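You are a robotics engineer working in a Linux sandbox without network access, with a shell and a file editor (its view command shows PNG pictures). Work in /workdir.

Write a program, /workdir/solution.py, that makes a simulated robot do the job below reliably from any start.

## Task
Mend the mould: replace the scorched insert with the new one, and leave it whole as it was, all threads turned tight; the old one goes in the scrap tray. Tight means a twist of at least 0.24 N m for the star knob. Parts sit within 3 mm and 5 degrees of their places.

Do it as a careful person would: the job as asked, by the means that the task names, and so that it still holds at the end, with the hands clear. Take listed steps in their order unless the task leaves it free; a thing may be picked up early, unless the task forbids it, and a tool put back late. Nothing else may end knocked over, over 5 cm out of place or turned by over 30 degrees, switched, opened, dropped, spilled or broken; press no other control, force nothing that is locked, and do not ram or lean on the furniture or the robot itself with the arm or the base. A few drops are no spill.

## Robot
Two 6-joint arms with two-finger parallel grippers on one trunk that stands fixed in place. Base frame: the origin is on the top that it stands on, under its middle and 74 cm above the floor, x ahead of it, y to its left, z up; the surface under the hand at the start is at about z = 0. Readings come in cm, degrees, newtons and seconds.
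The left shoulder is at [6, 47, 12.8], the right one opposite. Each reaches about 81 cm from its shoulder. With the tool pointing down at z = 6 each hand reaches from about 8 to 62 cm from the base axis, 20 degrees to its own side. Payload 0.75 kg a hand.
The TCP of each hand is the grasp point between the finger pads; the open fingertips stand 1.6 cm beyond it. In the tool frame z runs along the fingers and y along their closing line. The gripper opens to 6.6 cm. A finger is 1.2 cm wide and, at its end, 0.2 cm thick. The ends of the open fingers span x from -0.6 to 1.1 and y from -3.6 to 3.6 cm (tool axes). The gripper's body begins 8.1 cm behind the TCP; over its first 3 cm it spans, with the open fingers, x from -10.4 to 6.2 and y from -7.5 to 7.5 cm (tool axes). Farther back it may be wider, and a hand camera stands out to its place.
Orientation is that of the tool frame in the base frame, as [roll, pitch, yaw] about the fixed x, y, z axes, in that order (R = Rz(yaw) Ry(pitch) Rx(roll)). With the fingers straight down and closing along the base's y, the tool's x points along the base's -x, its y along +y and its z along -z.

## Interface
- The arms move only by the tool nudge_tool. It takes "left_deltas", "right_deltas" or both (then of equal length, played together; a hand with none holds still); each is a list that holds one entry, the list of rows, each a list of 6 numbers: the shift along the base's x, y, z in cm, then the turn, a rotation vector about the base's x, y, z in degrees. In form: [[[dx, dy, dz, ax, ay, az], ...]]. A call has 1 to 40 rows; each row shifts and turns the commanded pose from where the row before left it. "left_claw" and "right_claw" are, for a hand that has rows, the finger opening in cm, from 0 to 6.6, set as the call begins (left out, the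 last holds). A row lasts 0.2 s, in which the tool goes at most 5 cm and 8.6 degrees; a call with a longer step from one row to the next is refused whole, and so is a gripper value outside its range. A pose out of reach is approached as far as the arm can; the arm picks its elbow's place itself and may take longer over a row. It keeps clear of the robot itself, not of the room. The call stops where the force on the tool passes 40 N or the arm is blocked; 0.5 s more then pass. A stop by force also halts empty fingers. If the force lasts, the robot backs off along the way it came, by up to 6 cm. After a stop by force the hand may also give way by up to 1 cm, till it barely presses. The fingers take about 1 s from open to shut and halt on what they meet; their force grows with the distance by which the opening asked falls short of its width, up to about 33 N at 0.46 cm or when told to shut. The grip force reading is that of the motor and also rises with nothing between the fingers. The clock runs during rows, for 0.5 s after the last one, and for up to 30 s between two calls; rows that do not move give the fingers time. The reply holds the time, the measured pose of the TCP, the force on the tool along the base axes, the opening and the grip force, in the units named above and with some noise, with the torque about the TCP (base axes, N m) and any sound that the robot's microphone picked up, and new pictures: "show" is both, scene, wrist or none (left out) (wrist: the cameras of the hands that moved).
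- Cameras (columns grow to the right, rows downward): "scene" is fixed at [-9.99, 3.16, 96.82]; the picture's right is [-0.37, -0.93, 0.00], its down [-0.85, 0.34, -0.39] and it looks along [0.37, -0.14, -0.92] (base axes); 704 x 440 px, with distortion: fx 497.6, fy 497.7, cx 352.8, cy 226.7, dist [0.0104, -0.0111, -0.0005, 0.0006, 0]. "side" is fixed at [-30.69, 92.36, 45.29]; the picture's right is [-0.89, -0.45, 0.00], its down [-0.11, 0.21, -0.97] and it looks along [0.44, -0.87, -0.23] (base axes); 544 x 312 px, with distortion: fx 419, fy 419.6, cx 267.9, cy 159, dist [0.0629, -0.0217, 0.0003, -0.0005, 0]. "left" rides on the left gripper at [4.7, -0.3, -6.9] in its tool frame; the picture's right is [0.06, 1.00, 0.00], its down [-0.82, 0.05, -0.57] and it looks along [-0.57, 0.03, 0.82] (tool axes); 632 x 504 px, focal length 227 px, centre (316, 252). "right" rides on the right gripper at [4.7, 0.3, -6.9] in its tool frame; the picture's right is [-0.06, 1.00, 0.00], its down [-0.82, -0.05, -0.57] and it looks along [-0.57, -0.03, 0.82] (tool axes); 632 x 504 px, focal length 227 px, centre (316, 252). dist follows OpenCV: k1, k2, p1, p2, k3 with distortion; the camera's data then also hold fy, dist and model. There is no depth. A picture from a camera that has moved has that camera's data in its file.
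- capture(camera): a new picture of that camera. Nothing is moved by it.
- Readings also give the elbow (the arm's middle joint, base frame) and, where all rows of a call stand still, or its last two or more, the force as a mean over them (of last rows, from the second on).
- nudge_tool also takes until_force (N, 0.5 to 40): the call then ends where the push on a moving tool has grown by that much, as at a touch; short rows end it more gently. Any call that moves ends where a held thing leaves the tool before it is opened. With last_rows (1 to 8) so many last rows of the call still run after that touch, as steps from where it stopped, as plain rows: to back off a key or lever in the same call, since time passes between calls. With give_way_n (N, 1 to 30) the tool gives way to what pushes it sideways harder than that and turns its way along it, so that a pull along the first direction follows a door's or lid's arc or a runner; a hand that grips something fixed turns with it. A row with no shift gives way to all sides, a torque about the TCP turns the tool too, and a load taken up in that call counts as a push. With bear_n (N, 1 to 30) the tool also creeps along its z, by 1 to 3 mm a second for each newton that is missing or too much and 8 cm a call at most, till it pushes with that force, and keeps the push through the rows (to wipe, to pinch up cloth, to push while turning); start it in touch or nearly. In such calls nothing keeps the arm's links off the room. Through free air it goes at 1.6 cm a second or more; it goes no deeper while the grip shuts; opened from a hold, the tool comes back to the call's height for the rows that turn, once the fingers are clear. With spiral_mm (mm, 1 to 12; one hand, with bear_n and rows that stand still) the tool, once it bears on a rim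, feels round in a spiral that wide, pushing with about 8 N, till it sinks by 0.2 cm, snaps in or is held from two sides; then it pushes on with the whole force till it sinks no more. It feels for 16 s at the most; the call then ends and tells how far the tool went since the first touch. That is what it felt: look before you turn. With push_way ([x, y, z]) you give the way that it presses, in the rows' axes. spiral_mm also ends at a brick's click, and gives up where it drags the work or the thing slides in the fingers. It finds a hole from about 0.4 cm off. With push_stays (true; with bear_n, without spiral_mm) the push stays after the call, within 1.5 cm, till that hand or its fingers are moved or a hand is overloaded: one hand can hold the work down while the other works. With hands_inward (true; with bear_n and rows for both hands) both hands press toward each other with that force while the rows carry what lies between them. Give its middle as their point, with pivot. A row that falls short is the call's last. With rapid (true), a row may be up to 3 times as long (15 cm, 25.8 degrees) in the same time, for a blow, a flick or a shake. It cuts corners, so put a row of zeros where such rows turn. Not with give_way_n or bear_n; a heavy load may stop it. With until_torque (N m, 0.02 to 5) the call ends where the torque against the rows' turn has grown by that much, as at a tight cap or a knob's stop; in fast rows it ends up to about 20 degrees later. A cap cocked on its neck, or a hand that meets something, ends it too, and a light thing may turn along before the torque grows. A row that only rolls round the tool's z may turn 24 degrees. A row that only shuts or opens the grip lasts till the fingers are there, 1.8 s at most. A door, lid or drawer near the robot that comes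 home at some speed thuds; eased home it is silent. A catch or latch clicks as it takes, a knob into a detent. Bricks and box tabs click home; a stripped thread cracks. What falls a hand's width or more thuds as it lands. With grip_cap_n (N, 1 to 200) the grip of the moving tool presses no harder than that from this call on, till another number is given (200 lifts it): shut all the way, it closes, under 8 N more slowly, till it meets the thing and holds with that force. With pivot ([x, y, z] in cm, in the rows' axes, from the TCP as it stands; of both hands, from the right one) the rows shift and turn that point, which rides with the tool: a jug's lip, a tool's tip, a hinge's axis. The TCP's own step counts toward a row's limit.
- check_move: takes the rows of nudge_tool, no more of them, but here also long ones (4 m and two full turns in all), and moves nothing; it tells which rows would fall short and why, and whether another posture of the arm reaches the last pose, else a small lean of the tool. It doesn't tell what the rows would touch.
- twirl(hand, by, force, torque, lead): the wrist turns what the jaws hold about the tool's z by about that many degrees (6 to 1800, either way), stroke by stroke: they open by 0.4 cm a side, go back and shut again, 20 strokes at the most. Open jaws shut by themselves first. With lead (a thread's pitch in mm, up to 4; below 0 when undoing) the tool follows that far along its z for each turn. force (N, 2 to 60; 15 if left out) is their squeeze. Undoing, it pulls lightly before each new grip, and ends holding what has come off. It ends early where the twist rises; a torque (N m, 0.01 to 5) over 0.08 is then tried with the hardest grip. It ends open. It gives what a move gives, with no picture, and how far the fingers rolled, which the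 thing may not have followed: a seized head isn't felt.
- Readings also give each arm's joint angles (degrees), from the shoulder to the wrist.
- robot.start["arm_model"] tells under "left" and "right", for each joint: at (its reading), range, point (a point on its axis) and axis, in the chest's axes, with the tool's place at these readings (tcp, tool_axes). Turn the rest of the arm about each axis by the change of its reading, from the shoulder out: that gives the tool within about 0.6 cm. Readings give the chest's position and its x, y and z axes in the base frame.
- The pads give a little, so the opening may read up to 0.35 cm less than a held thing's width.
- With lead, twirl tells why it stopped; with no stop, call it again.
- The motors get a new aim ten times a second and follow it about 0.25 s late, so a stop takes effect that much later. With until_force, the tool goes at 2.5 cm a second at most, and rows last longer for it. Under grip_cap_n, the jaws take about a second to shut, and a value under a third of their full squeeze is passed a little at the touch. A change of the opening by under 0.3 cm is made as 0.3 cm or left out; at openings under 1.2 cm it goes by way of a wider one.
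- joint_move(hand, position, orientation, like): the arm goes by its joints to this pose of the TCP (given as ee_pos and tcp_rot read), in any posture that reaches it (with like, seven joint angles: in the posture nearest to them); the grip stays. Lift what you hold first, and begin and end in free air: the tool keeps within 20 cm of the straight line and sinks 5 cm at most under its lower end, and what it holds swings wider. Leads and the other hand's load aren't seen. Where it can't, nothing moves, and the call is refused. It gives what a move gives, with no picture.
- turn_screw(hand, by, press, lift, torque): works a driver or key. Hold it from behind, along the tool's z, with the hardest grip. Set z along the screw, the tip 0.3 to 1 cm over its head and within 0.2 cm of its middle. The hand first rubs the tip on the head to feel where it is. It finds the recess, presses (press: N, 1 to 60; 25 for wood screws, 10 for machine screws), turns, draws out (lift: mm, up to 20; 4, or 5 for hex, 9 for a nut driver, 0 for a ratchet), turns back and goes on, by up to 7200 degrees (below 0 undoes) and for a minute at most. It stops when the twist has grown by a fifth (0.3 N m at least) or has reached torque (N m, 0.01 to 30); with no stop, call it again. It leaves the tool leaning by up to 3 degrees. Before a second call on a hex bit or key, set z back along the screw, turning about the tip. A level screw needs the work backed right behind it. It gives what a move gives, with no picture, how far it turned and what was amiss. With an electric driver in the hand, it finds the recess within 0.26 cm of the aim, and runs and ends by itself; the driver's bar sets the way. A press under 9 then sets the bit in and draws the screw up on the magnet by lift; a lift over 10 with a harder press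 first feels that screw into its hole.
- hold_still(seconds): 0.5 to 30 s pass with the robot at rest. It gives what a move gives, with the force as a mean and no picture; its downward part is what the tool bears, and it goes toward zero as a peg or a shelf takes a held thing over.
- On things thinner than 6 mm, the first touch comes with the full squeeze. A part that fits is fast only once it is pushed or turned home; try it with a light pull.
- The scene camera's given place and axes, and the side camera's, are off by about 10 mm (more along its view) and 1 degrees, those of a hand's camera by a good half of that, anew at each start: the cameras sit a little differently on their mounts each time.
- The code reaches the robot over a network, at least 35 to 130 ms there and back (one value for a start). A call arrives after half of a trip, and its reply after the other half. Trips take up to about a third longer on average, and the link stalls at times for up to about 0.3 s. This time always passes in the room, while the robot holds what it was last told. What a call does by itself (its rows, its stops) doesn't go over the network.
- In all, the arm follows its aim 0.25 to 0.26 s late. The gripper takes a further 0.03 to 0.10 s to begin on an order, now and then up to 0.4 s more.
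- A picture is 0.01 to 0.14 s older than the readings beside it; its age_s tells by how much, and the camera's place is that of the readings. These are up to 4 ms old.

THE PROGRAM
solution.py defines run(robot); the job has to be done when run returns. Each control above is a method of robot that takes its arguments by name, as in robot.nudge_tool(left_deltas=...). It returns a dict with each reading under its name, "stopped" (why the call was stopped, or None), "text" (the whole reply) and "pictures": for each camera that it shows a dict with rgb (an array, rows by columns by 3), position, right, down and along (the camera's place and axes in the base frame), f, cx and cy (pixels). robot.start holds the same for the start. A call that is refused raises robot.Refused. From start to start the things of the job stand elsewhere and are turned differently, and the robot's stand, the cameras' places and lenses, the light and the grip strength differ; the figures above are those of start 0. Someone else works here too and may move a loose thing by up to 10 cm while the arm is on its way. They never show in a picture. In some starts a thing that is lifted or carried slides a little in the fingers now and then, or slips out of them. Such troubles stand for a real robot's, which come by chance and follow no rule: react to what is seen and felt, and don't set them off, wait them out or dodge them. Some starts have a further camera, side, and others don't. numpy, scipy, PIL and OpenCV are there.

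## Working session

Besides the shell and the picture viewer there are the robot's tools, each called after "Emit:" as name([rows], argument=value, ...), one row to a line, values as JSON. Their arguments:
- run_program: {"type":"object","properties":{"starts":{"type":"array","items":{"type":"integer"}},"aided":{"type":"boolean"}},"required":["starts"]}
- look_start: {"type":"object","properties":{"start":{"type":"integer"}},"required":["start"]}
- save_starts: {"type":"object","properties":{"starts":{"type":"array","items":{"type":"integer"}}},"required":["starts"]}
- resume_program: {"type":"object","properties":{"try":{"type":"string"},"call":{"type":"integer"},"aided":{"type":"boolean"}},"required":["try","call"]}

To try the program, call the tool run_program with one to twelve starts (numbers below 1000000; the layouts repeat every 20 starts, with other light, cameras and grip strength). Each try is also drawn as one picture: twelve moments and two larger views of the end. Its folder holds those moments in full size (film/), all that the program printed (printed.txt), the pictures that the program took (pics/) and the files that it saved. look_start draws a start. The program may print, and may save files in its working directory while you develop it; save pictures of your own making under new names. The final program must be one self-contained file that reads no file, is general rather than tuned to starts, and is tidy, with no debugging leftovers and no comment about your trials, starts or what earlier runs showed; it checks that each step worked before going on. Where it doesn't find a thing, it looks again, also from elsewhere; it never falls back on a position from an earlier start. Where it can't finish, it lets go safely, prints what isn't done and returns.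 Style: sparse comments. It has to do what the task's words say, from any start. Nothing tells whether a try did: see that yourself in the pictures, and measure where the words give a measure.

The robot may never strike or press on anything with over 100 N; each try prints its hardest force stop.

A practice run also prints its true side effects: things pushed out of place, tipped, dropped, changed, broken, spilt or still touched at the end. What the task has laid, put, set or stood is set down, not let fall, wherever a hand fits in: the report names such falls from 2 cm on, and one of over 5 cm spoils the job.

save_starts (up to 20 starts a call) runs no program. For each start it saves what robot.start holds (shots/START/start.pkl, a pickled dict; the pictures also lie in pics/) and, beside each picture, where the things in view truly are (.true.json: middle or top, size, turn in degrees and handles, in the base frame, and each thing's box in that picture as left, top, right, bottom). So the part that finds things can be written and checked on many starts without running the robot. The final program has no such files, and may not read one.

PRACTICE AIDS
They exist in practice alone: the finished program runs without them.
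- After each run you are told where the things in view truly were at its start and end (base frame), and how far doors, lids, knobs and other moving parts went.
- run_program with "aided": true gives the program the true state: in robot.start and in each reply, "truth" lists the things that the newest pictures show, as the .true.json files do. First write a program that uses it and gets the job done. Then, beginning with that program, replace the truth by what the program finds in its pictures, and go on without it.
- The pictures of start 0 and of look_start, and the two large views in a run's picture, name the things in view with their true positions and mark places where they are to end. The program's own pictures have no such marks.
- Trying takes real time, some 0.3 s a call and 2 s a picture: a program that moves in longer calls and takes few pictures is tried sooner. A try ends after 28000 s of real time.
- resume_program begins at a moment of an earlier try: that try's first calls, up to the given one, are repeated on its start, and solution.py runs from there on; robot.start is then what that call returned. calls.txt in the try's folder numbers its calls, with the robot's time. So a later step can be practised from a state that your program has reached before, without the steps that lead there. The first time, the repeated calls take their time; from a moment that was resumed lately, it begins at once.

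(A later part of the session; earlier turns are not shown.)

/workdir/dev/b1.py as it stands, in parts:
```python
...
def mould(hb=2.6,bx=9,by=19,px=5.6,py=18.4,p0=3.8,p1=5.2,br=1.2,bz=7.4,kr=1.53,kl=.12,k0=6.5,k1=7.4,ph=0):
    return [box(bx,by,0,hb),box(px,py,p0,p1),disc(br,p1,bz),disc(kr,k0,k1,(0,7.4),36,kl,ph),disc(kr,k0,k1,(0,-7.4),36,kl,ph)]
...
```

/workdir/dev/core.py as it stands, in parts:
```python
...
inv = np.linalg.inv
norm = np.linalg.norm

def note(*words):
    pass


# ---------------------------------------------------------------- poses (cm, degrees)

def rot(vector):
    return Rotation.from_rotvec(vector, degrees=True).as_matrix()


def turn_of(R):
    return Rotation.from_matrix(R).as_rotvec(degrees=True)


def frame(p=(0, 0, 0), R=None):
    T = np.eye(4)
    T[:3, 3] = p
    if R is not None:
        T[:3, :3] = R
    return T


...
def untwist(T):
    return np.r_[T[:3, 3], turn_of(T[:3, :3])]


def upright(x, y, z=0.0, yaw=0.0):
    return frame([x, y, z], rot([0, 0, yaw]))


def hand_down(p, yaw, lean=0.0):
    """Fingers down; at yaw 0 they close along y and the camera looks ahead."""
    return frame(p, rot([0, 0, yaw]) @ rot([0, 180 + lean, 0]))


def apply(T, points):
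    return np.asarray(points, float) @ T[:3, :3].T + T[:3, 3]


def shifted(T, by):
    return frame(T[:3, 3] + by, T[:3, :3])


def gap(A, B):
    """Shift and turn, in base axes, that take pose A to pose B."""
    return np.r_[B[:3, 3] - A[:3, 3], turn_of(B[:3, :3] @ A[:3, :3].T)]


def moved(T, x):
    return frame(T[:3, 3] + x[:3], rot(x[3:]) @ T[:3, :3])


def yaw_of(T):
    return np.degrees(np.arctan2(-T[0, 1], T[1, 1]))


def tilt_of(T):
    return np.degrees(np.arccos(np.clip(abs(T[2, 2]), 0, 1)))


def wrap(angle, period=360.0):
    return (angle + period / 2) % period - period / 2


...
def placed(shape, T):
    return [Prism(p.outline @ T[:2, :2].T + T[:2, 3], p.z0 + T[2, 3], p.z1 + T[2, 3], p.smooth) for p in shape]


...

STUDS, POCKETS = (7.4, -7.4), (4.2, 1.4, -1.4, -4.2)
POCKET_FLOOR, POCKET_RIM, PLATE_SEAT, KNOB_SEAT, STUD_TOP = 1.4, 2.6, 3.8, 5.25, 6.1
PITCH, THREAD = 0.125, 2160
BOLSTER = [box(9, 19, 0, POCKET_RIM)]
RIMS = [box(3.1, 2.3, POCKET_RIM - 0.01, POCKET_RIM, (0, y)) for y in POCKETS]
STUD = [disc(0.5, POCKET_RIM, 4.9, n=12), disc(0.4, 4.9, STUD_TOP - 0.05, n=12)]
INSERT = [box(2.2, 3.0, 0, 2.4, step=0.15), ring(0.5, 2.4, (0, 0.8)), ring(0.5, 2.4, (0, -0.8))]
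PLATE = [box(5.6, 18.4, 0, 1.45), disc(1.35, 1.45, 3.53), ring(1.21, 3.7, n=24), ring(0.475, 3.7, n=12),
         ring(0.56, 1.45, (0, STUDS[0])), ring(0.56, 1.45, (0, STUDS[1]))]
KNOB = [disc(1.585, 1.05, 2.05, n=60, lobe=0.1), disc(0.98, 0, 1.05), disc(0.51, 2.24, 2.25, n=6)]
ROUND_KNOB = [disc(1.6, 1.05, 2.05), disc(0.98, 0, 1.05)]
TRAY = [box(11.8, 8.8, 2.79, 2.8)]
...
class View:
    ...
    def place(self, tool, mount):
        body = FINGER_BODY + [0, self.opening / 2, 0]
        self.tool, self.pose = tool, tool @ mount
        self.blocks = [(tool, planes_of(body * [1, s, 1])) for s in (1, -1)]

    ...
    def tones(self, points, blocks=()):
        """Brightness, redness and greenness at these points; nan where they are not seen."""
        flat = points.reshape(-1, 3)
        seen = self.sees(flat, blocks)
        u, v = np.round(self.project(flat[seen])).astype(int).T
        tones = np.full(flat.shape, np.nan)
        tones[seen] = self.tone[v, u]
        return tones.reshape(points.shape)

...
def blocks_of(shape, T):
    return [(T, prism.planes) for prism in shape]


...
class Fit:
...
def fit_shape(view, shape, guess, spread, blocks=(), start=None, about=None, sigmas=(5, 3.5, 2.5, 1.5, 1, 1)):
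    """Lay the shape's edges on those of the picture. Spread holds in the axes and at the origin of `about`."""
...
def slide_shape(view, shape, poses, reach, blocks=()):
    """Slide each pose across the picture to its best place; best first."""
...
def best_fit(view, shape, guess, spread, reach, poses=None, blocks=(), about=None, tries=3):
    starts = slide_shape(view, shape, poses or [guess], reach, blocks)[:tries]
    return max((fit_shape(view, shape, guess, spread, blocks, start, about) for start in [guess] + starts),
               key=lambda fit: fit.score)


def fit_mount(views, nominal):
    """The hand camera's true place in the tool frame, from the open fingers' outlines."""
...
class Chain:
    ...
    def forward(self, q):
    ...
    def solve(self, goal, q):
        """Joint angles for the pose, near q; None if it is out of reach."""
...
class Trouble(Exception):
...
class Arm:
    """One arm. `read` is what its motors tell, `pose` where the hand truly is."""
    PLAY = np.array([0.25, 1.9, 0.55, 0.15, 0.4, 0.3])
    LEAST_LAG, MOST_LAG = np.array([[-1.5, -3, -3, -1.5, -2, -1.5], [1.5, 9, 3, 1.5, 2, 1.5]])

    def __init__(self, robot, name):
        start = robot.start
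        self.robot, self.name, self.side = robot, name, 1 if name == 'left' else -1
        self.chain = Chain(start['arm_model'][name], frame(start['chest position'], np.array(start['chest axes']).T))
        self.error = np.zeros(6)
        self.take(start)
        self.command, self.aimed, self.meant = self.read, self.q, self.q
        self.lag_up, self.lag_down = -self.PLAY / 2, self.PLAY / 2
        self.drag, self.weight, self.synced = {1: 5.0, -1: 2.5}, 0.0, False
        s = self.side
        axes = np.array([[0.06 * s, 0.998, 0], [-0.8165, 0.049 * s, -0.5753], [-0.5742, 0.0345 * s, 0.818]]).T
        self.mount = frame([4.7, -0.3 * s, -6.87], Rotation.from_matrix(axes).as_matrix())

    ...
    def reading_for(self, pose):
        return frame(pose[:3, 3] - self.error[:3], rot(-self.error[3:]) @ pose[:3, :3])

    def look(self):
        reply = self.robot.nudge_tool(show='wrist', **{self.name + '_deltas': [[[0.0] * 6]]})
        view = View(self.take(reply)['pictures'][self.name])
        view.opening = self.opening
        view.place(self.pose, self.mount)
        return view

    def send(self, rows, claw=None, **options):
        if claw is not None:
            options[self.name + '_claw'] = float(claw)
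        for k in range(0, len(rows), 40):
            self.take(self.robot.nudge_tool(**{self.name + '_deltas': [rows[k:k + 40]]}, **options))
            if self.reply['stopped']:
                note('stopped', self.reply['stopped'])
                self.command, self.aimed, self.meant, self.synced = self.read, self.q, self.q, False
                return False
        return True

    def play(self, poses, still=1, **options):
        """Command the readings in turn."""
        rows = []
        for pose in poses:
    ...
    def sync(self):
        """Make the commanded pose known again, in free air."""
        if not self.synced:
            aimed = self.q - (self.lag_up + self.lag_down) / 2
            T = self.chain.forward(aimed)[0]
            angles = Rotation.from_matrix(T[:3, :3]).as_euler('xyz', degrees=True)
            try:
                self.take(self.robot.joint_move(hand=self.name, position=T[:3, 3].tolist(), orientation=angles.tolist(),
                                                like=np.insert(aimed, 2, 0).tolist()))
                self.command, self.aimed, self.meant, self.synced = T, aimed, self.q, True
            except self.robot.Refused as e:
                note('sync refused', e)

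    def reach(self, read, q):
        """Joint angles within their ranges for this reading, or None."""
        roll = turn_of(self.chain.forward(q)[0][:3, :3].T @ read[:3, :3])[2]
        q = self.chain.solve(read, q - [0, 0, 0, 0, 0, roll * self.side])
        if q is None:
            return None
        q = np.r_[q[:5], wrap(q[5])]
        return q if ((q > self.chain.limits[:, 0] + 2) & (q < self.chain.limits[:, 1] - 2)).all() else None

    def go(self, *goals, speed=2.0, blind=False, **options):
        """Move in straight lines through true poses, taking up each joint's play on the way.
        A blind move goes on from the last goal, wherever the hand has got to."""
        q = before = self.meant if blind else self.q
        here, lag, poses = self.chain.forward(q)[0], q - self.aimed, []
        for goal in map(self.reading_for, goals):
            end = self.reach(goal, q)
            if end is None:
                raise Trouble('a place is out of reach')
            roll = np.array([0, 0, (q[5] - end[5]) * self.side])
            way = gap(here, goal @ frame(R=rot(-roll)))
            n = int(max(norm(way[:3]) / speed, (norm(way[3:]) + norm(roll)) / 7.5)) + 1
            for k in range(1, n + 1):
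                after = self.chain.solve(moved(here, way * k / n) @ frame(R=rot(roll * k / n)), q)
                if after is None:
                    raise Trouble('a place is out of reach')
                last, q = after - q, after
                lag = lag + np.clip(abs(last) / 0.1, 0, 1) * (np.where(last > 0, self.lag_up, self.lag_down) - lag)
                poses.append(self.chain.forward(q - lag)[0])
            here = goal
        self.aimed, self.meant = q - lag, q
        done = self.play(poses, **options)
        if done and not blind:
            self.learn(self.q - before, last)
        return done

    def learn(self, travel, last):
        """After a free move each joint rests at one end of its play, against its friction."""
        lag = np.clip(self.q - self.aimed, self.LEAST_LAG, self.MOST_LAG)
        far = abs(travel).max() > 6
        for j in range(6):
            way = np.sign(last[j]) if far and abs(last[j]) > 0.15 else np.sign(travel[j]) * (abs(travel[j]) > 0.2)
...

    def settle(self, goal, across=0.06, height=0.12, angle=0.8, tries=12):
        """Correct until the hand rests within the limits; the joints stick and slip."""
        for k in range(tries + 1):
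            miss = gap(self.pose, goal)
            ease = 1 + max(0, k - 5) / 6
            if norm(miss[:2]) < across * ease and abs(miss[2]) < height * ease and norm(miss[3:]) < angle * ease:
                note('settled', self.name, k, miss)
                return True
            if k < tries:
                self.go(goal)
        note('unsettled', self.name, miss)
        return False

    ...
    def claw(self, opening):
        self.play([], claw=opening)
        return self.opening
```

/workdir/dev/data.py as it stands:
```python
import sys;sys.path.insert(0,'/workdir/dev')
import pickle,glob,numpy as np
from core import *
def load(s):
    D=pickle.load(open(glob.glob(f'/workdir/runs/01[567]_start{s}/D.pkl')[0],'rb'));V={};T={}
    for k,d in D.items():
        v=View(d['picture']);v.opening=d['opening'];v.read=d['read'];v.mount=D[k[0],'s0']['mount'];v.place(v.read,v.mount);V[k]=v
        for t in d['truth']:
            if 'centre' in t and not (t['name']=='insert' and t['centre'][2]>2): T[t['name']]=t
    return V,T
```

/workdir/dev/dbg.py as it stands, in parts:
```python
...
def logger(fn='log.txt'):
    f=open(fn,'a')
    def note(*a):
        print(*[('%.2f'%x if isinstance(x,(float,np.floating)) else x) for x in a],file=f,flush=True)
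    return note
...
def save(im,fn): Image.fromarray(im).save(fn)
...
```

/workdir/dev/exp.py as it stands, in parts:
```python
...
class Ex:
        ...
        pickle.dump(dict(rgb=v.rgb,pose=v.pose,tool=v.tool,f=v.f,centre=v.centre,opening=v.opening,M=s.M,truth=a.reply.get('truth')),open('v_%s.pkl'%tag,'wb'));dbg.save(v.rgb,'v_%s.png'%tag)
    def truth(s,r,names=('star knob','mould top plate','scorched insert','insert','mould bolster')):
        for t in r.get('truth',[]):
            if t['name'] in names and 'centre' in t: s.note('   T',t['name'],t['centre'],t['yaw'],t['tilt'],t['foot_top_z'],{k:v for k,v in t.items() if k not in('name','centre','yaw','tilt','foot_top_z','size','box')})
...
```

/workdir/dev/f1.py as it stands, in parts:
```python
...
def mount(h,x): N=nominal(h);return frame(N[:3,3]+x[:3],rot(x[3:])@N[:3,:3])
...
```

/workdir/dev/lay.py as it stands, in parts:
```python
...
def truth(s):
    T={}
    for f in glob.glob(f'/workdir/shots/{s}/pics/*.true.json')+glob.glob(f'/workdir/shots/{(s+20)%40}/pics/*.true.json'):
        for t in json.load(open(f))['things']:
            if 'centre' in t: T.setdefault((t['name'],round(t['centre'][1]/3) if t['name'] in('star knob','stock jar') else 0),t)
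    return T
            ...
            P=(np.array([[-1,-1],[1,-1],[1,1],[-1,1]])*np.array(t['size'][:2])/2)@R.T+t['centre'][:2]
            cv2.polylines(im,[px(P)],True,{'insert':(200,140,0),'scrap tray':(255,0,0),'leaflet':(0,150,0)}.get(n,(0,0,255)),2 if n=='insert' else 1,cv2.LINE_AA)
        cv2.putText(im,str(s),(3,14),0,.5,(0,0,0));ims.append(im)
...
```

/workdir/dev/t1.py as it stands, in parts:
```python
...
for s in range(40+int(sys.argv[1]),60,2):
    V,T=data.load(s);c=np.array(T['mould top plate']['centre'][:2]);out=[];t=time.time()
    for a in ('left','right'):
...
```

View /workdir/m1.png

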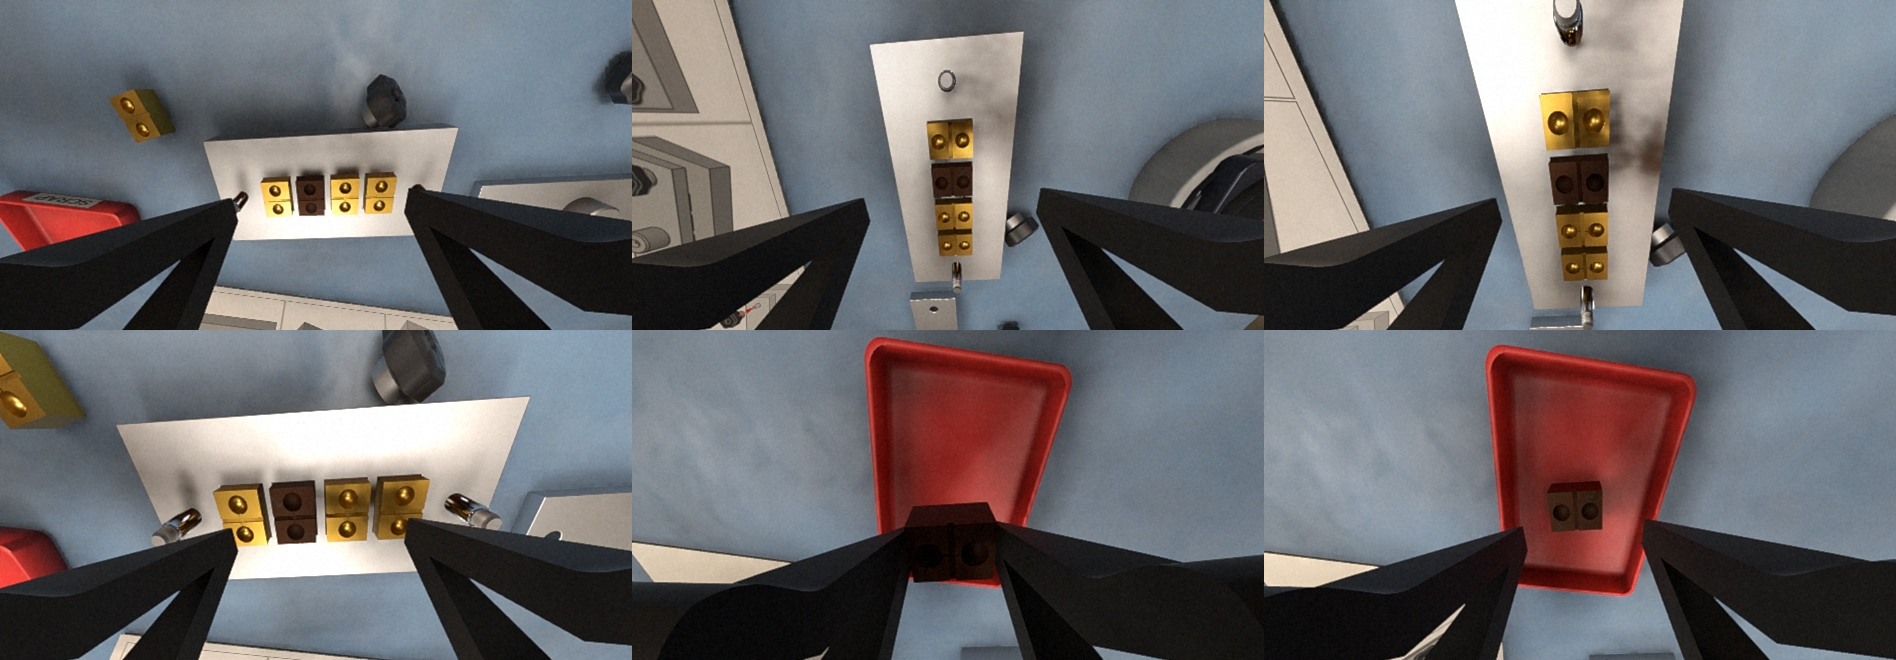

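```bash
cd /workdir; python3 - <<'E'
s=open('dev/core.py').read()
a=s.index("    def reach(self, read, q):");b=s.index("    def settle(")
s=s[:a]+'''    def reach(self, read, q):
        """Joint angles within their ranges for this reading, or None."""
        roll = turn_of(self.chain.forward(q)[0][:3, :3].T @ read[:3, :3])[2]
        q = self.chain.solve(read, q - [0, 0, 0, 0, 0, roll * self.side])
        if q is None:
            return None
        q = np.r_[q[:5], wrap(q[5])]
        return q if ((q > self.chain.limits[:, 0] + 3) & (q < self.chain.limits[:, 1] - 3)).all() else None

    def reaches(self, pose, rise=7):
        """Whether the hand gets there, and above it, without stretching."""
        found = [self.reach(self.reading_for(shifted(pose, [0, 0, z])), self.home) for z in (0, rise)]
        return all(q is not None and 28 < q[2] < 150 for q in found)

    def distance(self, pose):
        return norm(pose[:2, 3] - self.chain.points[1, :2])

    def path(self, goals, q, speed):
        """Joint angles along straight lines through true poses."""
        here, path = self.chain.forward(q)[0], []
        for goal in map(self.reading_for, goals):
            end = self.reach(goal, q)
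            if end is None:
                raise Trouble('a place is out of reach')
            roll = np.array([0, 0, (q[5] - end[5]) * self.side])
            way = gap(here, goal @ frame(R=rot(-roll)))
            n = int(max(norm(way[:3]) / speed, (norm(way[3:]) + norm(roll)) / 7.5)) + 1
            for k in range(1, n + 1):
                q = self.chain.solve(moved(here, way * k / n) @ frame(R=rot(roll * k / n)), q)
                if q is None:
                    raise Trouble('a place is out of reach')
                path.append(q)
            here = goal
        return path

    def lags(self, pose):
        """How far each joint trails its command after turning up, and after turning down."""
        width, weight = self.width.copy(), self.weight
        width[1] *= (self.distance(pose) + 1.2 * weight) / 50
        low = self.least + [0, 0.2 * weight, 0, 0, 0, 0]
        return low, low + width

    def go(self, *goals, speed=2.0, blind=False, **options):
        """Move through true poses, taking up each joint's play on the way.
        A blind move goes on from the last goal, wherever the hand has got to."""
        q = before = self.meant if blind else self.q
        lag, poses = q - self.aimed, []
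        for after in self.path(goals, q, speed):
            last, q = after - q, after
            edge = np.where(last > 0, *self.lags(self.chain.forward(q)[0]))
            lag = lag + np.clip(abs(last) / 0.1, 0, 1) * (edge - lag)
            poses.append(self.chain.forward(q - lag)[0])
        self.aimed, self.meant = q - lag, q
        done = self.play(poses, **options)
        if done and not blind:
            self.learn(self.q - before, last)
        return done

    def learn(self, travel, last):
        """After a free move each joint rests at one end of its play, against its friction."""
        lag, (low, high) = self.q - self.aimed, self.lags(self.read)
        way = np.where((abs(travel).max() > 6) & (abs(last) > 0.15), np.sign(last), np.sign(travel) * (abs(travel) > 0.2))
        note('learn', self.name, self.q, travel, last, lag, low, high, self.weight, self.push)
        rate = np.array([0.4, 0.7, 0.5, 0.4, 0.4, 0.4])
        up = rate * (lag - low) * ((way > 0) | (lag < low))
        down = rate * (lag - high) * ((way < 0) | (lag > high))
        self.least = np.clip(self.least + up, *self.LEAST)
        self.width = np.clip(self.width + (down - up * [1, 0, 1, 1, 1, 1]) * self.width / (high - low), *self.WIDTH)
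        if abs(last[1]) > 0.3:
            way = -int(np.sign(last[1]))
            drag = -way * (self.push + self.weight) * self.distance(self.read) / 50
            self.drag[way] += 0.4 * (np.clip(drag, 0, 10) - self.drag[way])

    def relax(self):
        """Stop pressing on whatever the hand touches, without moving."""
        low, high = self.lags(self.read)
        self.aimed, self.meant = self.q - np.clip(self.q - self.aimed, 0.8 * low + 0.2 * high, 0.2 * low + 0.8 * high), self.q
        self.play([self.chain.forward(self.aimed)[0]])

    def feel(self, height, firm=4.5, step=0.2):
        """Creep straight up or down to this height; False if something holds the hand back first."""
        self.meant = self.q
        goal, way = self.pose, 1 if height > self.pose[2, 3] else -1
        for _ in range(int(abs(height - goal[2, 3]) / step) + 10):
            goal = shifted(goal, [0, 0, way * step])
            self.go(goal, blind=True, still=2)
            resistance = -way * (self.push + self.weight) - self.drag[way] * 50 / self.distance(self.read)
            note('  feel', self.name, way, gap(goal, self.pose), 'z', self.pose[2, 3], 'res', resistance, 'F', self.force)
            if resistance > firm:
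                break
            if way * (height - self.pose[2, 3]) < 0.05:
                return True
        return False

'''+s[b:]
s=s.replace('''    PLAY = np.array([0.25, 1.9, 0.55, 0.15, 0.4, 0.3])
    LEAST_LAG, MOST_LAG = np.array([[-1.5, -3, -3, -1.5, -2, -1.5], [1.5, 9, 3, 1.5, 2, 1.5]])
''','''    LEAST = np.array([[-0.8, -1.5, -1.5, -0.6, -0.8, -0.8], [0.6, 2.5, 1.0, 0.5, 0.6, 0.6]])
    WIDTH = np.array([[0.1, 1.0, 0.3, 0.05, 0.15, 0.1], [0.6, 4.5, 1.6, 0.4, 0.9, 0.7]])
''')
s=s.replace('''        self.command, self.aimed, self.meant = self.read, self.q, self.q
        self.lag_up, self.lag_down = -self.PLAY / 2, self.PLAY / 2
        self.drag, self.weight, self.synced = {1: 5.0, -1: 2.5}, 0.0, False
''','''        self.command, self.aimed, self.meant, self.home = self.read, self.q, self.q, self.q
        self.least, self.width = np.array([[-0.1, 0.15, -0.25, -0.05, -0.1, -0.15], [0.3, 2.6, 1.0, 0.15, 0.5, 0.3]])
        self.drag, self.synced, self.parked = {1: 3.3, -1: 2.0}, False, False
        self.held, self.hold, self.weight, self.bare, self.located = None, None, 0.0, None, False
''')
s=s.replace("aimed = self.q - (self.lag_up + self.lag_down) / 2\n","aimed = self.q - np.mean(self.lags(self.read), 0)\n")
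s=s.replace('''        view.opening = self.opening
''','''        view.opening, view.arm, view.read = self.opening, self, self.read
''')
s=s.replace('''            if self.reply['stopped']:
                note('stopped', self.reply['stopped'])
                self.command, self.aimed, self.meant, self.synced = self.read, self.q, self.q, False
                return False
        return True
''','''            if self.reply['stopped']:
                note('stopped', self.reply['stopped'])
                self.command, self.aimed, self.meant, self.synced = self.read, self.q, self.q, False
            if self.held and self.opening < self.held.width[0]:
                raise Trouble(f'the {self.held.name} slipped out of the fingers')
            if self.reply['stopped']:
                return False
        return True
''')
s=s.replace('''        return self.opening
''','''        return self.opening

    def outline(self, opening=None):
        """Points on the outside of the hand and of what it holds, in the tool frame."""
        half = (self.opening if opening is None else opening) / 2
        fingers = [[x, side * (half + out), z] for side in (1, -1) for xs, out, z in FINGER_STEPS for x in xs]
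        body = [[x, y, -8.1] for x in np.linspace(-10.4, 6.2, 7) for y in np.linspace(-7.5, 7.5, 5)]
        points = np.array(fingers + body + [[0, 0, -5], [5.5, 0, -6]])
        return np.vstack([points, apply(self.hold, self.held.footprint)]) if self.held else points
''')
s=s.replace('''

STUDS, POCKETS''','''
FINGER_STEPS = [((-0.3, 0.8), 0.2, 1.6), ((-0.7, 1.1), 0.8, 0.3), ((-1.1, 1.4), 1.4, -1), ((-1.5, 1.7), 2.1, -2.4),
                ((-2.6, 1.9), 4.2, -4.4)]

STUDS, POCKETS''')
s=s.replace("def note(*words):\n    pass\n","def note(*words):\n    HOOK[0](*words)\n\n\nHOOK = [lambda *words: None]\n")
s=s.replace('''        tones[seen] = self.tone[v, u]
''','''        tones[seen] = self.tone[v, u]
''')
open('dev/core.py','w').write(s)
E
cat > dev/job.py <<'E'
from core import *
from scipy import ndimage

# ---------------------------------------------------------------- things on the table

# Tests on brightness, redness and greenness, each less that of the bare table.
COLOURS = {
    'bare': lambda light, red, green: (red < 0.14) & (light > -0.8) & (light < 0.33),
    'metal': lambda light, red, green: (light > 0.12) & (red < 0.5),
    'brass': lambda light, red, green: (green > 0.42) & (green > 0.6 * red),
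    'brown': lambda light, red, green: (light < -0.4) & (red > 0.45) & (green > 0.26 * red) & (green < 0.62 * red),
    'black': lambda light, red, green: (light < -0.35) & (red > 0.08) & (red < 0.6),
    'red': lambda light, red, green: (red > 0.7) & (green < 0.26 * red),
}


def coloured(view, points, colour, blocks=()):
    return COLOURS[colour](*np.moveaxis(view.tones(points, blocks) - view.arm.bare, -1, 0))


def grid(xs, ys, z=0.0):
    return np.stack(np.meshgrid(xs, ys, [z], indexing='ij'), -1)[:, :, 0]


class Thing:
    """A loose thing. It is gripped across its own y; `seat` is its pose on the mould while it sits there."""

    def __init__(self, name, shape, size, colour, period=180, grip=0.0, width=None, weight=0.0, home=None):
        self.name, self.shape, self.size, self.colour, self.period = name, shape, size, colour, period
        self.grip, self.width, self.weight = grip, width, weight
        self.home, self.seat, self.pose = home, home, None
        self.footprint = grid(*(np.linspace(-side / 2, side / 2, int(side / 1.4) + 2) for side in size[:2])).reshape(-1, 3)


def an_insert(home=None):
    return Thing('insert', INSERT, (2.2, 3.0, 2.4), 'brass', grip=2.95, width=(2.7, 3.2), home=home)


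def a_knob(home):
    return Thing('star knob', KNOB, (3.0, 3.0, 2.1), 'black', period=60, grip=2.35, width=(2.6, 3.45), home=home)


def level(T, z=0.0):
    return upright(T[0, 3], T[1, 3], z, yaw_of(T))


def search(view, thing, places, blocks=(), spread=(1, 1, 0.25, 0.7, 0.7, 8)):
    """The best fit of a thing that stands on the table near one of these places, or where it last stood."""
    step = max(1.0, thing.size[0] / 2.3)
    tops = places + [0, 0, thing.size[2]]
    tops = tops[coloured(view, tops, thing.colour, blocks)]
    cells, first = np.unique(np.round(tops[:, :2] / step), axis=0, return_index=True)
    yaws = np.arange(0, thing.period, 8 if thing.size[1] > 5 else 12)
    poses = [upright(x, y, 0, yaw) for x, y, _ in tops[np.sort(first)[:30]] for yaw in yaws]
    if not poses:
        return Fit(None)
    eye = view.pose[:3, 3]
    fits = []
    for T in slide_shape(view, thing.shape, poses, step * view.f / norm(tops[0] - eye) + 3, blocks)[:8] + [thing.pose]:
        if T is not None:
            T = shifted(T, (T[:3, 3] - eye) * T[2, 3] / (eye[2] - T[2, 3]))
            fit = fit_shape(view, thing.shape, T, spread, blocks)
            face = apply(fit.pose, thing.footprint * 0.6 + [0, 0, thing.size[2]])
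            if coloured(view, face, thing.colour, blocks).mean() > 0.3:
                fits.append(fit)
    return max(fits, key=lambda fit: fit.match * np.sqrt(fit.count), default=Fit(None))


class Table:
    """How high things stand on the table. Whatever isn't known is taken to rise as steeply as a leaning card."""
    STEP, CORNER = 0.5, np.array([-4, -46])
    CELLS = grid(np.arange(-4, 66, STEP), np.arange(-46, 46, STEP))

    def __init__(self, views, known):
        bare = np.any([coloured(view, self.CELLS, 'bare') for view in views], 0)
        bare = ndimage.binary_closing(bare | (ndimage.distance_transform_edt(self.draw(known) == 0) < 1.8 / self.STEP), iterations=2)
        patches, _ = ndimage.label(ndimage.binary_opening(bare, iterations=2))
        bare = patches == np.bincount(patches[patches > 0]).argmax()
        self.ground = np.minimum(2 * self.STEP * ndimage.distance_transform_edt(~bare), 27)

    def draw(self, prisms):
        heights = np.zeros(self.CELLS.shape[:2], np.float32)
        for prism in sorted(prisms, key=lambda prism: prism.z1):
            cv2.fillPoly(heights, [np.round((prism.outline - self.CORNER) / self.STEP).astype(np.int32)[:, ::-1]], prism.z1)
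        return heights

    def heights(self, prisms):
        return ndimage.maximum_filter(np.maximum(self.ground, self.draw(prisms)), 3)

    def at(self, values, points):
        cell = np.clip(np.round((points[..., :2] - self.CORNER) / self.STEP).astype(int), 0, np.array(values.shape) - 1)
        return values[cell[..., 0], cell[..., 1]]

    def clearance(self, heights, points):
        under = self.at(heights, points)
        return np.where(under > 0, points[..., 2] - under, 9).min()


def trunk_clearance(points):
    return norm(points[..., :2], axis=-1).min() - 4.0


# ---------------------------------------------------------------- seeing and carrying

class Bench:
    """Both arms, and what is known of the things before them."""

    def __init__(self, robot):
        self.arms = [Arm(robot, 'left'), Arm(robot, 'right')]
        self.knobs = [a_knob(upright(0, y, KNOB_SEAT)) for y in STUDS]
        self.plate = Thing('top plate', PLATE, (5.6, 18.4, 1.45), 'metal', grip=3.3, width=(2.45, 3.0), weight=3.8,
                           home=upright(0, 0, PLATE_SEAT))
        self.inserts = [an_insert(upright(0, y, POCKET_FLOOR, 90)) for y in POCKETS]
        self.new, self.old = an_insert(), None
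        self.tray = Thing('scrap tray', TRAY, (8.8, 11.8, 2.8), 'red')
        self.mould = Thing('mould', None, (5.6, 18.4, KNOB_SEAT), 'metal')
        self.things = self.knobs + [self.plate] + self.inserts + [self.new, self.tray]
        self.table = None

    def holder(self, thing):
        return next((arm for arm in self.arms if arm.held is thing), None)

    def pose_of(self, thing):
        return thing.pose if thing.seat is None else self.mould.pose @ thing.seat

    def mould_shape(self, without=None):
        shape = BOLSTER + [prism for y in STUDS for prism in placed(STUD, upright(0, y))]
        closed = self.plate.seat is not None and self.plate is not without
        for thing in self.things:
            if thing.seat is not None and thing is not without and not (closed and thing.shape is INSERT):
                shape += placed(ROUND_KNOB if thing in self.knobs else thing.shape, thing.seat)
        return shape if closed else shape + RIMS

    def standing(self, without=None):
        prisms = placed(self.mould_shape(without), self.mould.pose)
        for thing in self.things:
            if thing.seat is None and thing.pose is not None and thing is not without and not self.holder(thing):
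                prisms += placed(thing.shape, thing.pose)
        return prisms

    def in_hand(self, arm):
        return blocks_of(arm.held.shape[:2], arm.pose @ arm.hold) if arm.held else []

    def travel(self, arm, goal):
        """Go to a pose over whatever lies between."""
        for other in self.arms:
            if other is not arm and not other.parked:
                self.park(other)
        arm.parked = False
        here, heights, outline = arm.pose, self.table.heights(self.standing()), arm.outline()
        at = lambda T, z, R=None: frame([T[0, 3], T[1, 3], z], (T if R is None else R)[:3, :3])
        low = min(here[2, 3], goal[2, 3])
        middle = frame(np.maximum((here[:3, 3] + goal[:3, 3]) / 2, [20, -99, 0]))
        routes = [[], [at(here, 0, goal)], [at(goal, 0, here)], [at(middle, 0, here), at(middle, 0, goal)]]
        options = []
        for k, route in enumerate(routes):
            try:
                path = arm.path([at(T, low) for T in [here] + route + [goal]], arm.q, 1.0)
            except Trouble:
                continue
            poses = [moved(arm.chain.forward(q)[0], arm.error) for q in path]
            points = np.array([apply(at(T, low), outline) for T in poses])
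            z = low + max(0, 1 - self.table.clearance(heights, points))
            options.append((z + 0.5 * k + 20 * max(0, 1 - trunk_clearance(points)), z, route))
        if not options:
            raise Trouble('a place is out of reach')
        _, z, route = min(options, key=lambda option: option[0])
        note('travel', arm.name, here[:3, 3], goal[:3, 3], 'yaw', yaw_of(goal), 'z', z, len(route), [round(o[0], 1) for o in options])
        lift = [at(here, z)] * bool(here[2, 3] < z - 0.1)
        drop = [at(goal, z)] * bool(goal[2, 3] < z - 0.1)
        if not arm.go(*lift, *(at(T, z) for T in route), *drop, goal, speed=2.0 if arm.held else 3.0):
            raise Trouble('the arm met something on its way')

    def park(self, arm):
        arm.parked = True
        self.travel(arm, hand_down([18, 33 * arm.side, 20], -30 * arm.side))
        arm.parked = True
        arm.sync()

    def locate(self, arm, view=None, without=None):
        """Learn from a picture of the mould where the hand truly is; False if the mould isn't seen there."""
        view = view or arm.look()
        shape, guess, about = self.mould_shape(without), self.mould.pose, frame(arm.pose[:3, 3])
        blocks = self.in_hand(arm) + (blocks_of(without.shape[:2], self.pose_of(without)) if without else [])
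        fit = best_fit(view, shape, guess, [0.2] * 3 + [0.6] * 3, 12, None, blocks, about, 1) if arm.located else Fit(None)
        if fit.match < 0.3:
            poses = [guess @ upright(0, 0, 0, yaw) for yaw in range(-9, 10, 3)]
            fit = max(fit, best_fit(view, shape, guess, [1, 1, 1, 4, 4, 4], 58, poses, blocks, about, 4), key=lambda f: f.score)
        error = gap(arm.read, guess @ inv(fit.pose) @ arm.pose) if fit.count else arm.error
        note('locate', arm.name, error, 'change', error - arm.error, fit.match, fit.count)
        note('PIC', view, [(shape, fit.pose)], blocks, 'locate')
        if fit.match < 0.27 or fit.count < 40:
            return False
        if arm.located and (norm((error - arm.error)[:2]) > 0.9 or abs((error - arm.error)[5]) > 2.5):
            self.mould.pose = level(fit.pose)
            error = gap(arm.read, self.mould.pose @ inv(fit.pose) @ arm.pose)
        arm.error, arm.located = error, True
        view.place(arm.pose, arm.mount)
        return True

    def track(self, arm, without=None):
        """Look at the mould and at what the hand holds."""
        view = arm.look()
        if arm.held:
            self.inspect(arm, view)
        if not self.locate(arm, view, without):
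            self.mould.lost = True
            raise Trouble('the mould is not where it was')
        return view

    def inspect(self, arm, view):
        """Measure how the thing sits between the fingers."""
        thing, tool = arm.held, view.tool
        turns = range(0, 60, 15) if thing in self.knobs else [0]
        poses = [tool @ frame(R=rot([0, tilt, 0])) @ arm.hold @ upright(0, 0, 0, yaw) for tilt in (-12, 0, 12) for yaw in turns]
        spread = [0.15, 0.05, 0.2, 0.7, 2.5, 30 if thing in self.knobs else 1]
        fit = best_fit(view, thing.shape, tool @ arm.hold, spread, 25, poses, about=tool)
        hold = inv(tool) @ fit.pose
        note('inspect', arm.name, thing.name, hold[:3, 3], turn_of(hold[:3, :3] @ rot([0, 180, 0])), fit.match, fit.count)
        note('PIC', view, [(thing.shape, fit.pose)], (), 'inspect')
        note('TRUTH', arm, thing, fit.pose)
        if fit.match > 0.2:
            arm.hold = hold

    def free_places(self, thing, around, radius):
        """Bare places of the table, nearest first."""
        places = self.table.CELLS[self.table.heights(self.standing(thing)) < 1.5]
        distance = norm(places[:, :2] - around, axis=1)
        return places[np.argsort(distance)[:(distance < radius).sum()]]

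    def sight(self, arm, thing, radius=13):
        """Look for a thing on the table and note where it stands."""
        view = arm.look()
        fit = search(view, thing, self.free_places(thing, thing.pose[:2, 3], radius), self.in_hand(arm))
        note('sight', arm.name, thing.name, fit.pose is not None and untwist(fit.pose), fit.match, fit.count)
        note('PIC', view, [(thing.shape, fit.pose)], (), 'sight')
        if fit.match < 0.25:
            return False
        note('TRUTH', arm, thing, fit.pose)
        turn = wrap(yaw_of(fit.pose) - yaw_of(thing.pose), thing.period)
        thing.pose = upright(*fit.pose[:2, 3], 0, yaw_of(thing.pose) + turn)
        if norm(fit.pose[:2, 3] - arm.pose[:2, 3]) < 3 and arm.pose[2, 3] < 7:
            arm.error[2] -= 0.5 * fit.pose[2, 3]
        return True

    def overview(self, arm, x, y):
        goal = hand_down([x, y, 30], 0)
        if self.table:
            self.travel(arm, goal)
        else:
            arm.go(goal, speed=3)
        return arm.look()

    def find(self, thing):
        """Look for a thing from above, from one place after another."""
        near = thing.pose[:2, 3] if thing.pose is not None else np.array([22, 0])
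        stands = [(arm, x, y * arm.side) for arm in self.arms for x in (16, 23, 30) for y in (6, 20)]
        for arm, x, y in sorted(stands, key=lambda stand: norm(near - stand[1:]))[:6]:
            view = self.overview(arm, x, y)
            if thing is self.mould:
                thing.shape = self.mould_shape()
                fit = search(view, thing, grid(np.arange(8, 44), np.arange(-20, 21)).reshape(-1, 3))
            else:
                fit = search(view, thing, self.free_places(thing, near, 45), self.in_hand(arm))
            note('find', thing.name, fit.match, fit.count)
            note('PIC', view, [(thing.shape, fit.pose)], (), 'find')
            if fit.match > 0.35:
                thing.pose, thing.lost = level(fit.pose), False
                return
        raise Trouble(f'the {thing.name} was not found')

    def grasps(self, arm, thing, pose, leans=(0,)):
        """Poses in which this hand can hold the thing at that pose, best first."""
        heights, outline = self.table.heights(self.standing(thing)), arm.outline(thing.width[1] + 1.2)[:57]
        options = []
        for turn in range(0, 360, thing.period):
            for lean in leans:
                grasp = hand_down(pose[:3, 3] + [0, 0, thing.grip + abs(lean) / 80], yaw_of(pose) + turn, lean)
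                points = apply(grasp, outline)
                room = min(self.table.clearance(heights, points), trunk_clearance(points))
                if room > -0.5 and arm.reaches(grasp):
                    options.append((abs(lean) / 30 - min(room, 1.5) + abs(wrap(yaw_of(grasp) + 20 * arm.side)) / 400, grasp))
        return [grasp for _, grasp in sorted(options, key=lambda option: option[0])]

    def spot_for(self, thing, arms):
        """A roomy place on the table near the thing, where these arms can take it."""
        room = self.table.STEP * ndimage.distance_transform_edt(self.table.heights(self.standing(thing)) == 0)
        here = self.holder(thing).pose if self.holder(thing) else self.pose_of(thing)
        places, options = self.table.CELLS[::3, ::3].reshape(-1, 3), []
        places = places[np.all([norm(places[:, :2] - arm.chain.points[1, :2], axis=1) < 53 for arm in arms], 0)]
        for turn in (0, 30, -30, 60, -60, 90, -90) if thing.period > 60 else (0,):
            T = upright(0, 0, 0, yaw_of(here) + turn)
            least = self.table.at(room, places[:, None] + apply(T, thing.footprint)).min(1)
            cost = norm(places[:, :2] - here[:2, 3], axis=1) - 2.5 * np.minimum(least, 4) + abs(turn) / 20
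            options += [(c, shifted(T, p)) for c, p in zip(cost[least > 2], places[least > 2])]
        for _, spot in sorted(options, key=lambda option: option[0])[:300]:
            if norm(spot[:2, 3]) > 15 and all(self.grasps(arm, thing, spot) for arm in arms):
                return spot
        raise Trouble(f'there is no room for the {thing.name}')

    def close_in(self, arm, thing, yaw):
        """Bring the open fingers round a thing on the mould."""
        def grasp(rise):
            return hand_down(self.pose_of(thing)[:3, 3] + [0, 0, thing.grip + rise], yaw_of(self.mould.pose) + yaw)

        arm.claw(6.6)
        self.travel(arm, grasp(6.5))
        arm.sync()
        self.track(arm)
        arm.go(grasp(2.8))
        self.track(arm)
        arm.settle(grasp(2.8), 0.3, 0.4, 2)
        arm.go(grasp(0.3), claw=4.4)
        self.track(arm)
        arm.settle(grasp(0), 0.09, 0.13)

    def reach_for(self, arm, thing):
        """Bring the open fingers round a thing on the table, looking again at each stage."""
        arm.claw(6.6)
        for _ in range(5):
            options = self.grasps(arm, thing, thing.pose, (0, 20, -20))
            if not options:
                raise Trouble(f'the {thing.name} is out of reach')
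            before, relation = thing.pose, inv(thing.pose) @ options[0]
            for rise in (7, 3, 0):
                goal = shifted(thing.pose @ relation, [0, 0, rise])
                if rise == 7:
                    self.travel(arm, goal)
                    arm.sync()
                elif rise:
                    arm.settle(goal, 0.3, 0.4, 2)
                else:
                    arm.settle(shifted(goal, [0, 0, 3]), 0.3, 0.5, 2)
                    arm.go(shifted(goal, [0, 0, 0.3]), claw=thing.width[1] + 1.2)
                if not self.sight(arm, thing):
                    self.travel(arm, shifted(goal, [0, 0, 7 - rise]))
                    self.find(thing)
                    break
                change, before = gap(before, thing.pose), thing.pose
                if norm(change[:2]) > (2.5, 1, 0.5)[(7, 3, 0).index(rise)] or (thing.period > 60 and abs(change[5]) > 15):
                    break
            else:
                arm.settle(thing.pose @ relation, 0.08, 0.13)
                return
        raise Trouble(f'the {thing.name} does not stay in one place')

    def grip(self, arm, thing):
        if not thing.width[0] < arm.claw(0) < thing.width[1]:
            note('bad grip', arm.opening)
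            raise Trouble(f'the {thing.name} was not gripped')

    def take(self, arm, thing):
        """From here on the gripped thing moves with the hand."""
        hold = inv(arm.pose) @ self.pose_of(thing)
        arm.held, arm.hold, arm.weight = thing, frame(hold[:3, 3] * [1, 0, 1], hold[:3, :3]), thing.weight
        thing.pose, thing.seat = level(self.pose_of(thing)), None

    def pick(self, arm, thing):
        if thing.seat is None:
            self.reach_for(arm, thing)
            self.grip(arm, thing)
            self.take(arm, thing)
            arm.go(shifted(arm.pose, [0, 0, 1.5]))
        else:
            seat = thing.seat
            self.close_in(arm, thing, yaw_of(seat) if thing is self.plate else -90 * arm.side)
            self.grip(arm, thing)
            self.take(arm, thing)
            clear = (STUD_TOP if thing is self.plate else POCKET_RIM) + 0.3
            if not arm.feel(clear + thing.grip, firm=8, step=0.3):
                arm.feel(seat[2, 3] + thing.grip - 0.5)
                self.release(arm, seat)
                raise Trouble(f'the {thing.name} sticks')
        self.inspect(arm, arm.look())

    def release(self, arm, seat=None):
        thing = arm.held
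        thing.pose, thing.seat = level(arm.pose @ arm.hold), seat
        arm.held, arm.weight = None, 0.0
        arm.relax()
        arm.claw(thing.width[1] + 1.2)
        arm.go(shifted(arm.pose, [0, 0, 3]))

    def foot(self, arm):
        """Height of the held thing's foot."""
        return (arm.pose @ arm.hold)[2, 3]

    def lower(self, arm, floor):
        """Set the held thing down by feel; whether it came to rest on that level."""
        arm.feel(arm.pose[2, 3] - self.foot(arm) + floor - 0.8)
        note('lower', arm.held.name, self.foot(arm), floor)
        return self.foot(arm) < floor + 0.35

    def put(self, arm, spot):
        """Stand the held thing on the table."""
        thing = arm.held
        if thing.period == 60:
            spot = upright(*spot[:3, 3], yaw_of(self.grasps(arm, thing, spot)[0]) - yaw_of(arm.pose) + yaw_of(arm.pose @ arm.hold))
        self.travel(arm, shifted(spot, [0, 0, 1.5]) @ inv(arm.hold))
        self.inspect(arm, arm.look())
        arm.settle(shifted(spot, [0, 0, 0.6]) @ inv(arm.hold), 0.5, 0.3, 1.5)
        self.lower(arm, 0)
        self.release(arm)
        if not self.sight(arm, thing, 3):
            raise Trouble(f'the {thing.name} does not stand where it was put')

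    def fetch(self, thing, target):
        """Get the thing into a hand that reaches the target, by way of the table if need be."""
        if self.holder(thing):
            return self.holder(thing)
        pose = self.pose_of(thing)
        arms = sorted(self.arms, key=lambda arm: max(arm.distance(pose), arm.distance(target)) - 2 * arm.side)
        givers = [arm for arm in arms if (arm.distance(pose) < 56 if thing.seat is not None else self.grasps(arm, thing, pose, (0, 20, -20)))]
        takers = [arm for arm in arms if arm.distance(target) < 56]
        if not givers or not takers:
            raise Trouble(f'the {thing.name} is out of reach')
        arm = next((arm for arm in givers if arm in takers), givers[0])
        self.pick(arm, thing)
        if arm not in takers or tilt_of(arm.hold) > 10:
            self.put(arm, self.spot_for(thing, {arm, takers[0]}))
            arm = takers[0]
            self.pick(arm, thing)
        return arm

    def measure(self, arm, thing):
        """Look how a thing sits on the mould, and tell whether it is home."""
        view = self.track(arm, without=thing)
        home = self.mould.pose @ thing.home
        poses = [shifted(home, [0, 0, z]) for z in (0, 1.1)]
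        fits = [fit_shape(view, thing.shape, T, [0.2, 0.2, 0.4, 3, 3, 2], blocks_of(BOLSTER, self.mould.pose)) for T in poses]
        fit = max(fits, key=lambda fit: fit.score)
        miss = gap(home, fit.pose)
        note('measure', thing.name, miss, fit.match, fit.count, [f.match for f in fits])
        note('PIC', view, [(thing.shape, fit.pose)], (), 'measure')
        note('TRUTH', arm, thing, fit.pose)
        if fit.match > 0.25 and norm(miss[:2]) < 0.25 and miss[2] < 0.3 and norm(miss[3:]) < 4:
            thing.seat = thing.home
            return True
        thing.seat = level(inv(self.mould.pose) @ fit.pose, fit.pose[2, 3])
        return False


# ---------------------------------------------------------------- the job

class Job(Bench):

    def survey(self):
        for arm in self.arms:
            arm.sync()
            arm.go(hand_down([22, 33 * arm.side, 22], 0), hand_down([14, 28 * arm.side, 12], -40 * arm.side))
            views = []
            for opening in (5.2, 6.6):
                arm.claw(opening)
                views.append(arm.look())
            arm.mount, match = fit_mount(views[::-1], arm.mount)
            note('mount', arm.mount[:3, 3], match)
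            arm.go(hand_down([18, 33 * arm.side, 20], -30 * arm.side))
        views = []
        for arm in self.arms:
            views += [self.overview(arm, x, 12 * arm.side) for x in (30, 16)]
            arm.bare = np.nanmedian(views[-1].tones(grid(np.arange(4, 24), np.arange(-30, 31))), (0, 1))
            arm.go(hand_down([18, 33 * arm.side, 20], -30 * arm.side), speed=3)
            arm.parked = True
        self.mould.shape = self.mould_shape()
        places = grid(np.arange(8, 44), np.arange(-20, 21)).reshape(-1, 3)
        fit = max((search(view, self.mould, places, spread=(1, 1, 1, 4, 4, 4)) for view in views), key=lambda f: f.match * f.count)
        note('mould', untwist(fit.pose), fit.match)
        self.mould.pose = upright(*fit.pose[:2, 3], 0, wrap(yaw_of(fit.pose), 180))
        travels = []
        for arm in self.arms:
            marks = []
            for y in (8, -2):
                arm.go(hand_down(self.mould.pose[:3, 3] + [-1, y * arm.side, 16], 0), speed=3)
                if not self.locate(arm):
                    raise Trouble('the mould was not found')
                marks.append([complex(*arm.read[:2, 3]), complex(*arm.pose[:2, 3])])
            read, true = np.diff(marks, axis=0)[0]
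            travels.append(read / true)
            arm.go(hand_down([18, 33 * arm.side, 20], -30 * arm.side), speed=3)
        self.anchor(views, np.angle(sum(travels), deg=True))

    def anchor(self, views, turn):
        turned = self.mould.pose @ upright(0, 0, 0, turn)
        for arm in self.arms:
            read = arm.reading_for(hand_down(self.mould.pose[:3, 3] + [-1, -2 * arm.side, 16], 0))
            arm.error = gap(read, turned @ inv(self.mould.pose) @ moved(read, arm.error))
        shift = np.r_[np.mean([arm.error[:2] for arm in self.arms], 0), 0]
        self.mould.pose = shifted(turned, -shift)
        for arm in self.arms:
            arm.error[:3] -= shift
        note('anchor', untwist(self.mould.pose), [arm.error for arm in self.arms])
        for view in views:
            view.place(moved(view.read, view.arm.error), view.arm.mount)
            fit = best_fit(view, self.mould.shape, self.mould.pose, [0.3] * 3 + [1.2] * 3, 15, about=frame(view.tool[:3, 3]))
            note('view', gap(view.tool, self.mould.pose @ inv(fit.pose) @ view.tool), fit.match, fit.count)
            if fit.match > 0.35 and fit.count > 200:
                view.place(self.mould.pose @ inv(fit.pose) @ view.tool, view.arm.mount)
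        self.table = Table(views, self.standing())
        places = self.table.CELLS[(self.table.ground < 11) & (self.table.draw(self.standing()) == 0)]
        for thing in (self.tray, self.new):
            fit = max((search(view, thing, places) for view in views), key=lambda fit: fit.match * np.sqrt(fit.count))
            note(thing.name, fit.pose is not None and untwist(fit.pose), fit.match, fit.count)
            if fit.match > 0.3:
                thing.pose = level(fit.pose)
        self.table = Table(views, self.standing())
        for thing in (self.tray, self.new):
            if thing.pose is None:
                self.find(thing)

    def arm_for(self, knob):
        return min(self.arms, key=lambda arm: arm.distance(self.mould.pose @ knob.home))

    def wind(self, arm, by):
        """Roll the open hand so that a stroke of this many degrees ends near the wrist's limit."""
        arm.roll(150 * np.sign(by) - by - arm.q[5] * arm.side)

    def follow(self, arm, knob):
        """Centre the open fingers on a knob that has moved along its thread."""
        arm.roll(wrap(yaw_of(self.mould.pose) - yaw_of(arm.pose) + arm.q[5] * arm.side) - arm.q[5] * arm.side)
        self.track(arm)
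        arm.settle(hand_down(self.pose_of(knob)[:3, 3] + [0, 0, knob.grip], yaw_of(arm.pose)), 0.09, 0.13)

    def turned(self, knob, by):
        knob.undone = np.clip(knob.undone + by, 0, THREAD)
        knob.seat = shifted(knob.home, [0, 0, knob.undone / 360 * PITCH])

    def undo(self, knob):
        arm = self.arm_for(knob)
        if knob.seat is not None:
            knob.undone = 0
            self.close_in(arm, knob, 0)
            total = 0
            for k, by in enumerate([180] + [300] * 7 + [180] * 6):
                if k in (3, 6, 10):
                    self.follow(arm, knob)
                self.wind(arm, by)
                self.grip(arm, knob)
                arm.roll(by)
                note('stroke', arm.name, by, arm.opening, arm.twist, arm.force, arm.pose[:3, 3] - self.pose_of(knob)[:3, 3])
                self.turned(knob, by)
                total += by
                if total > THREAD + 60:
                    before = arm.pose
                    if arm.feel(before[2, 3] + 0.7, firm=5.5):
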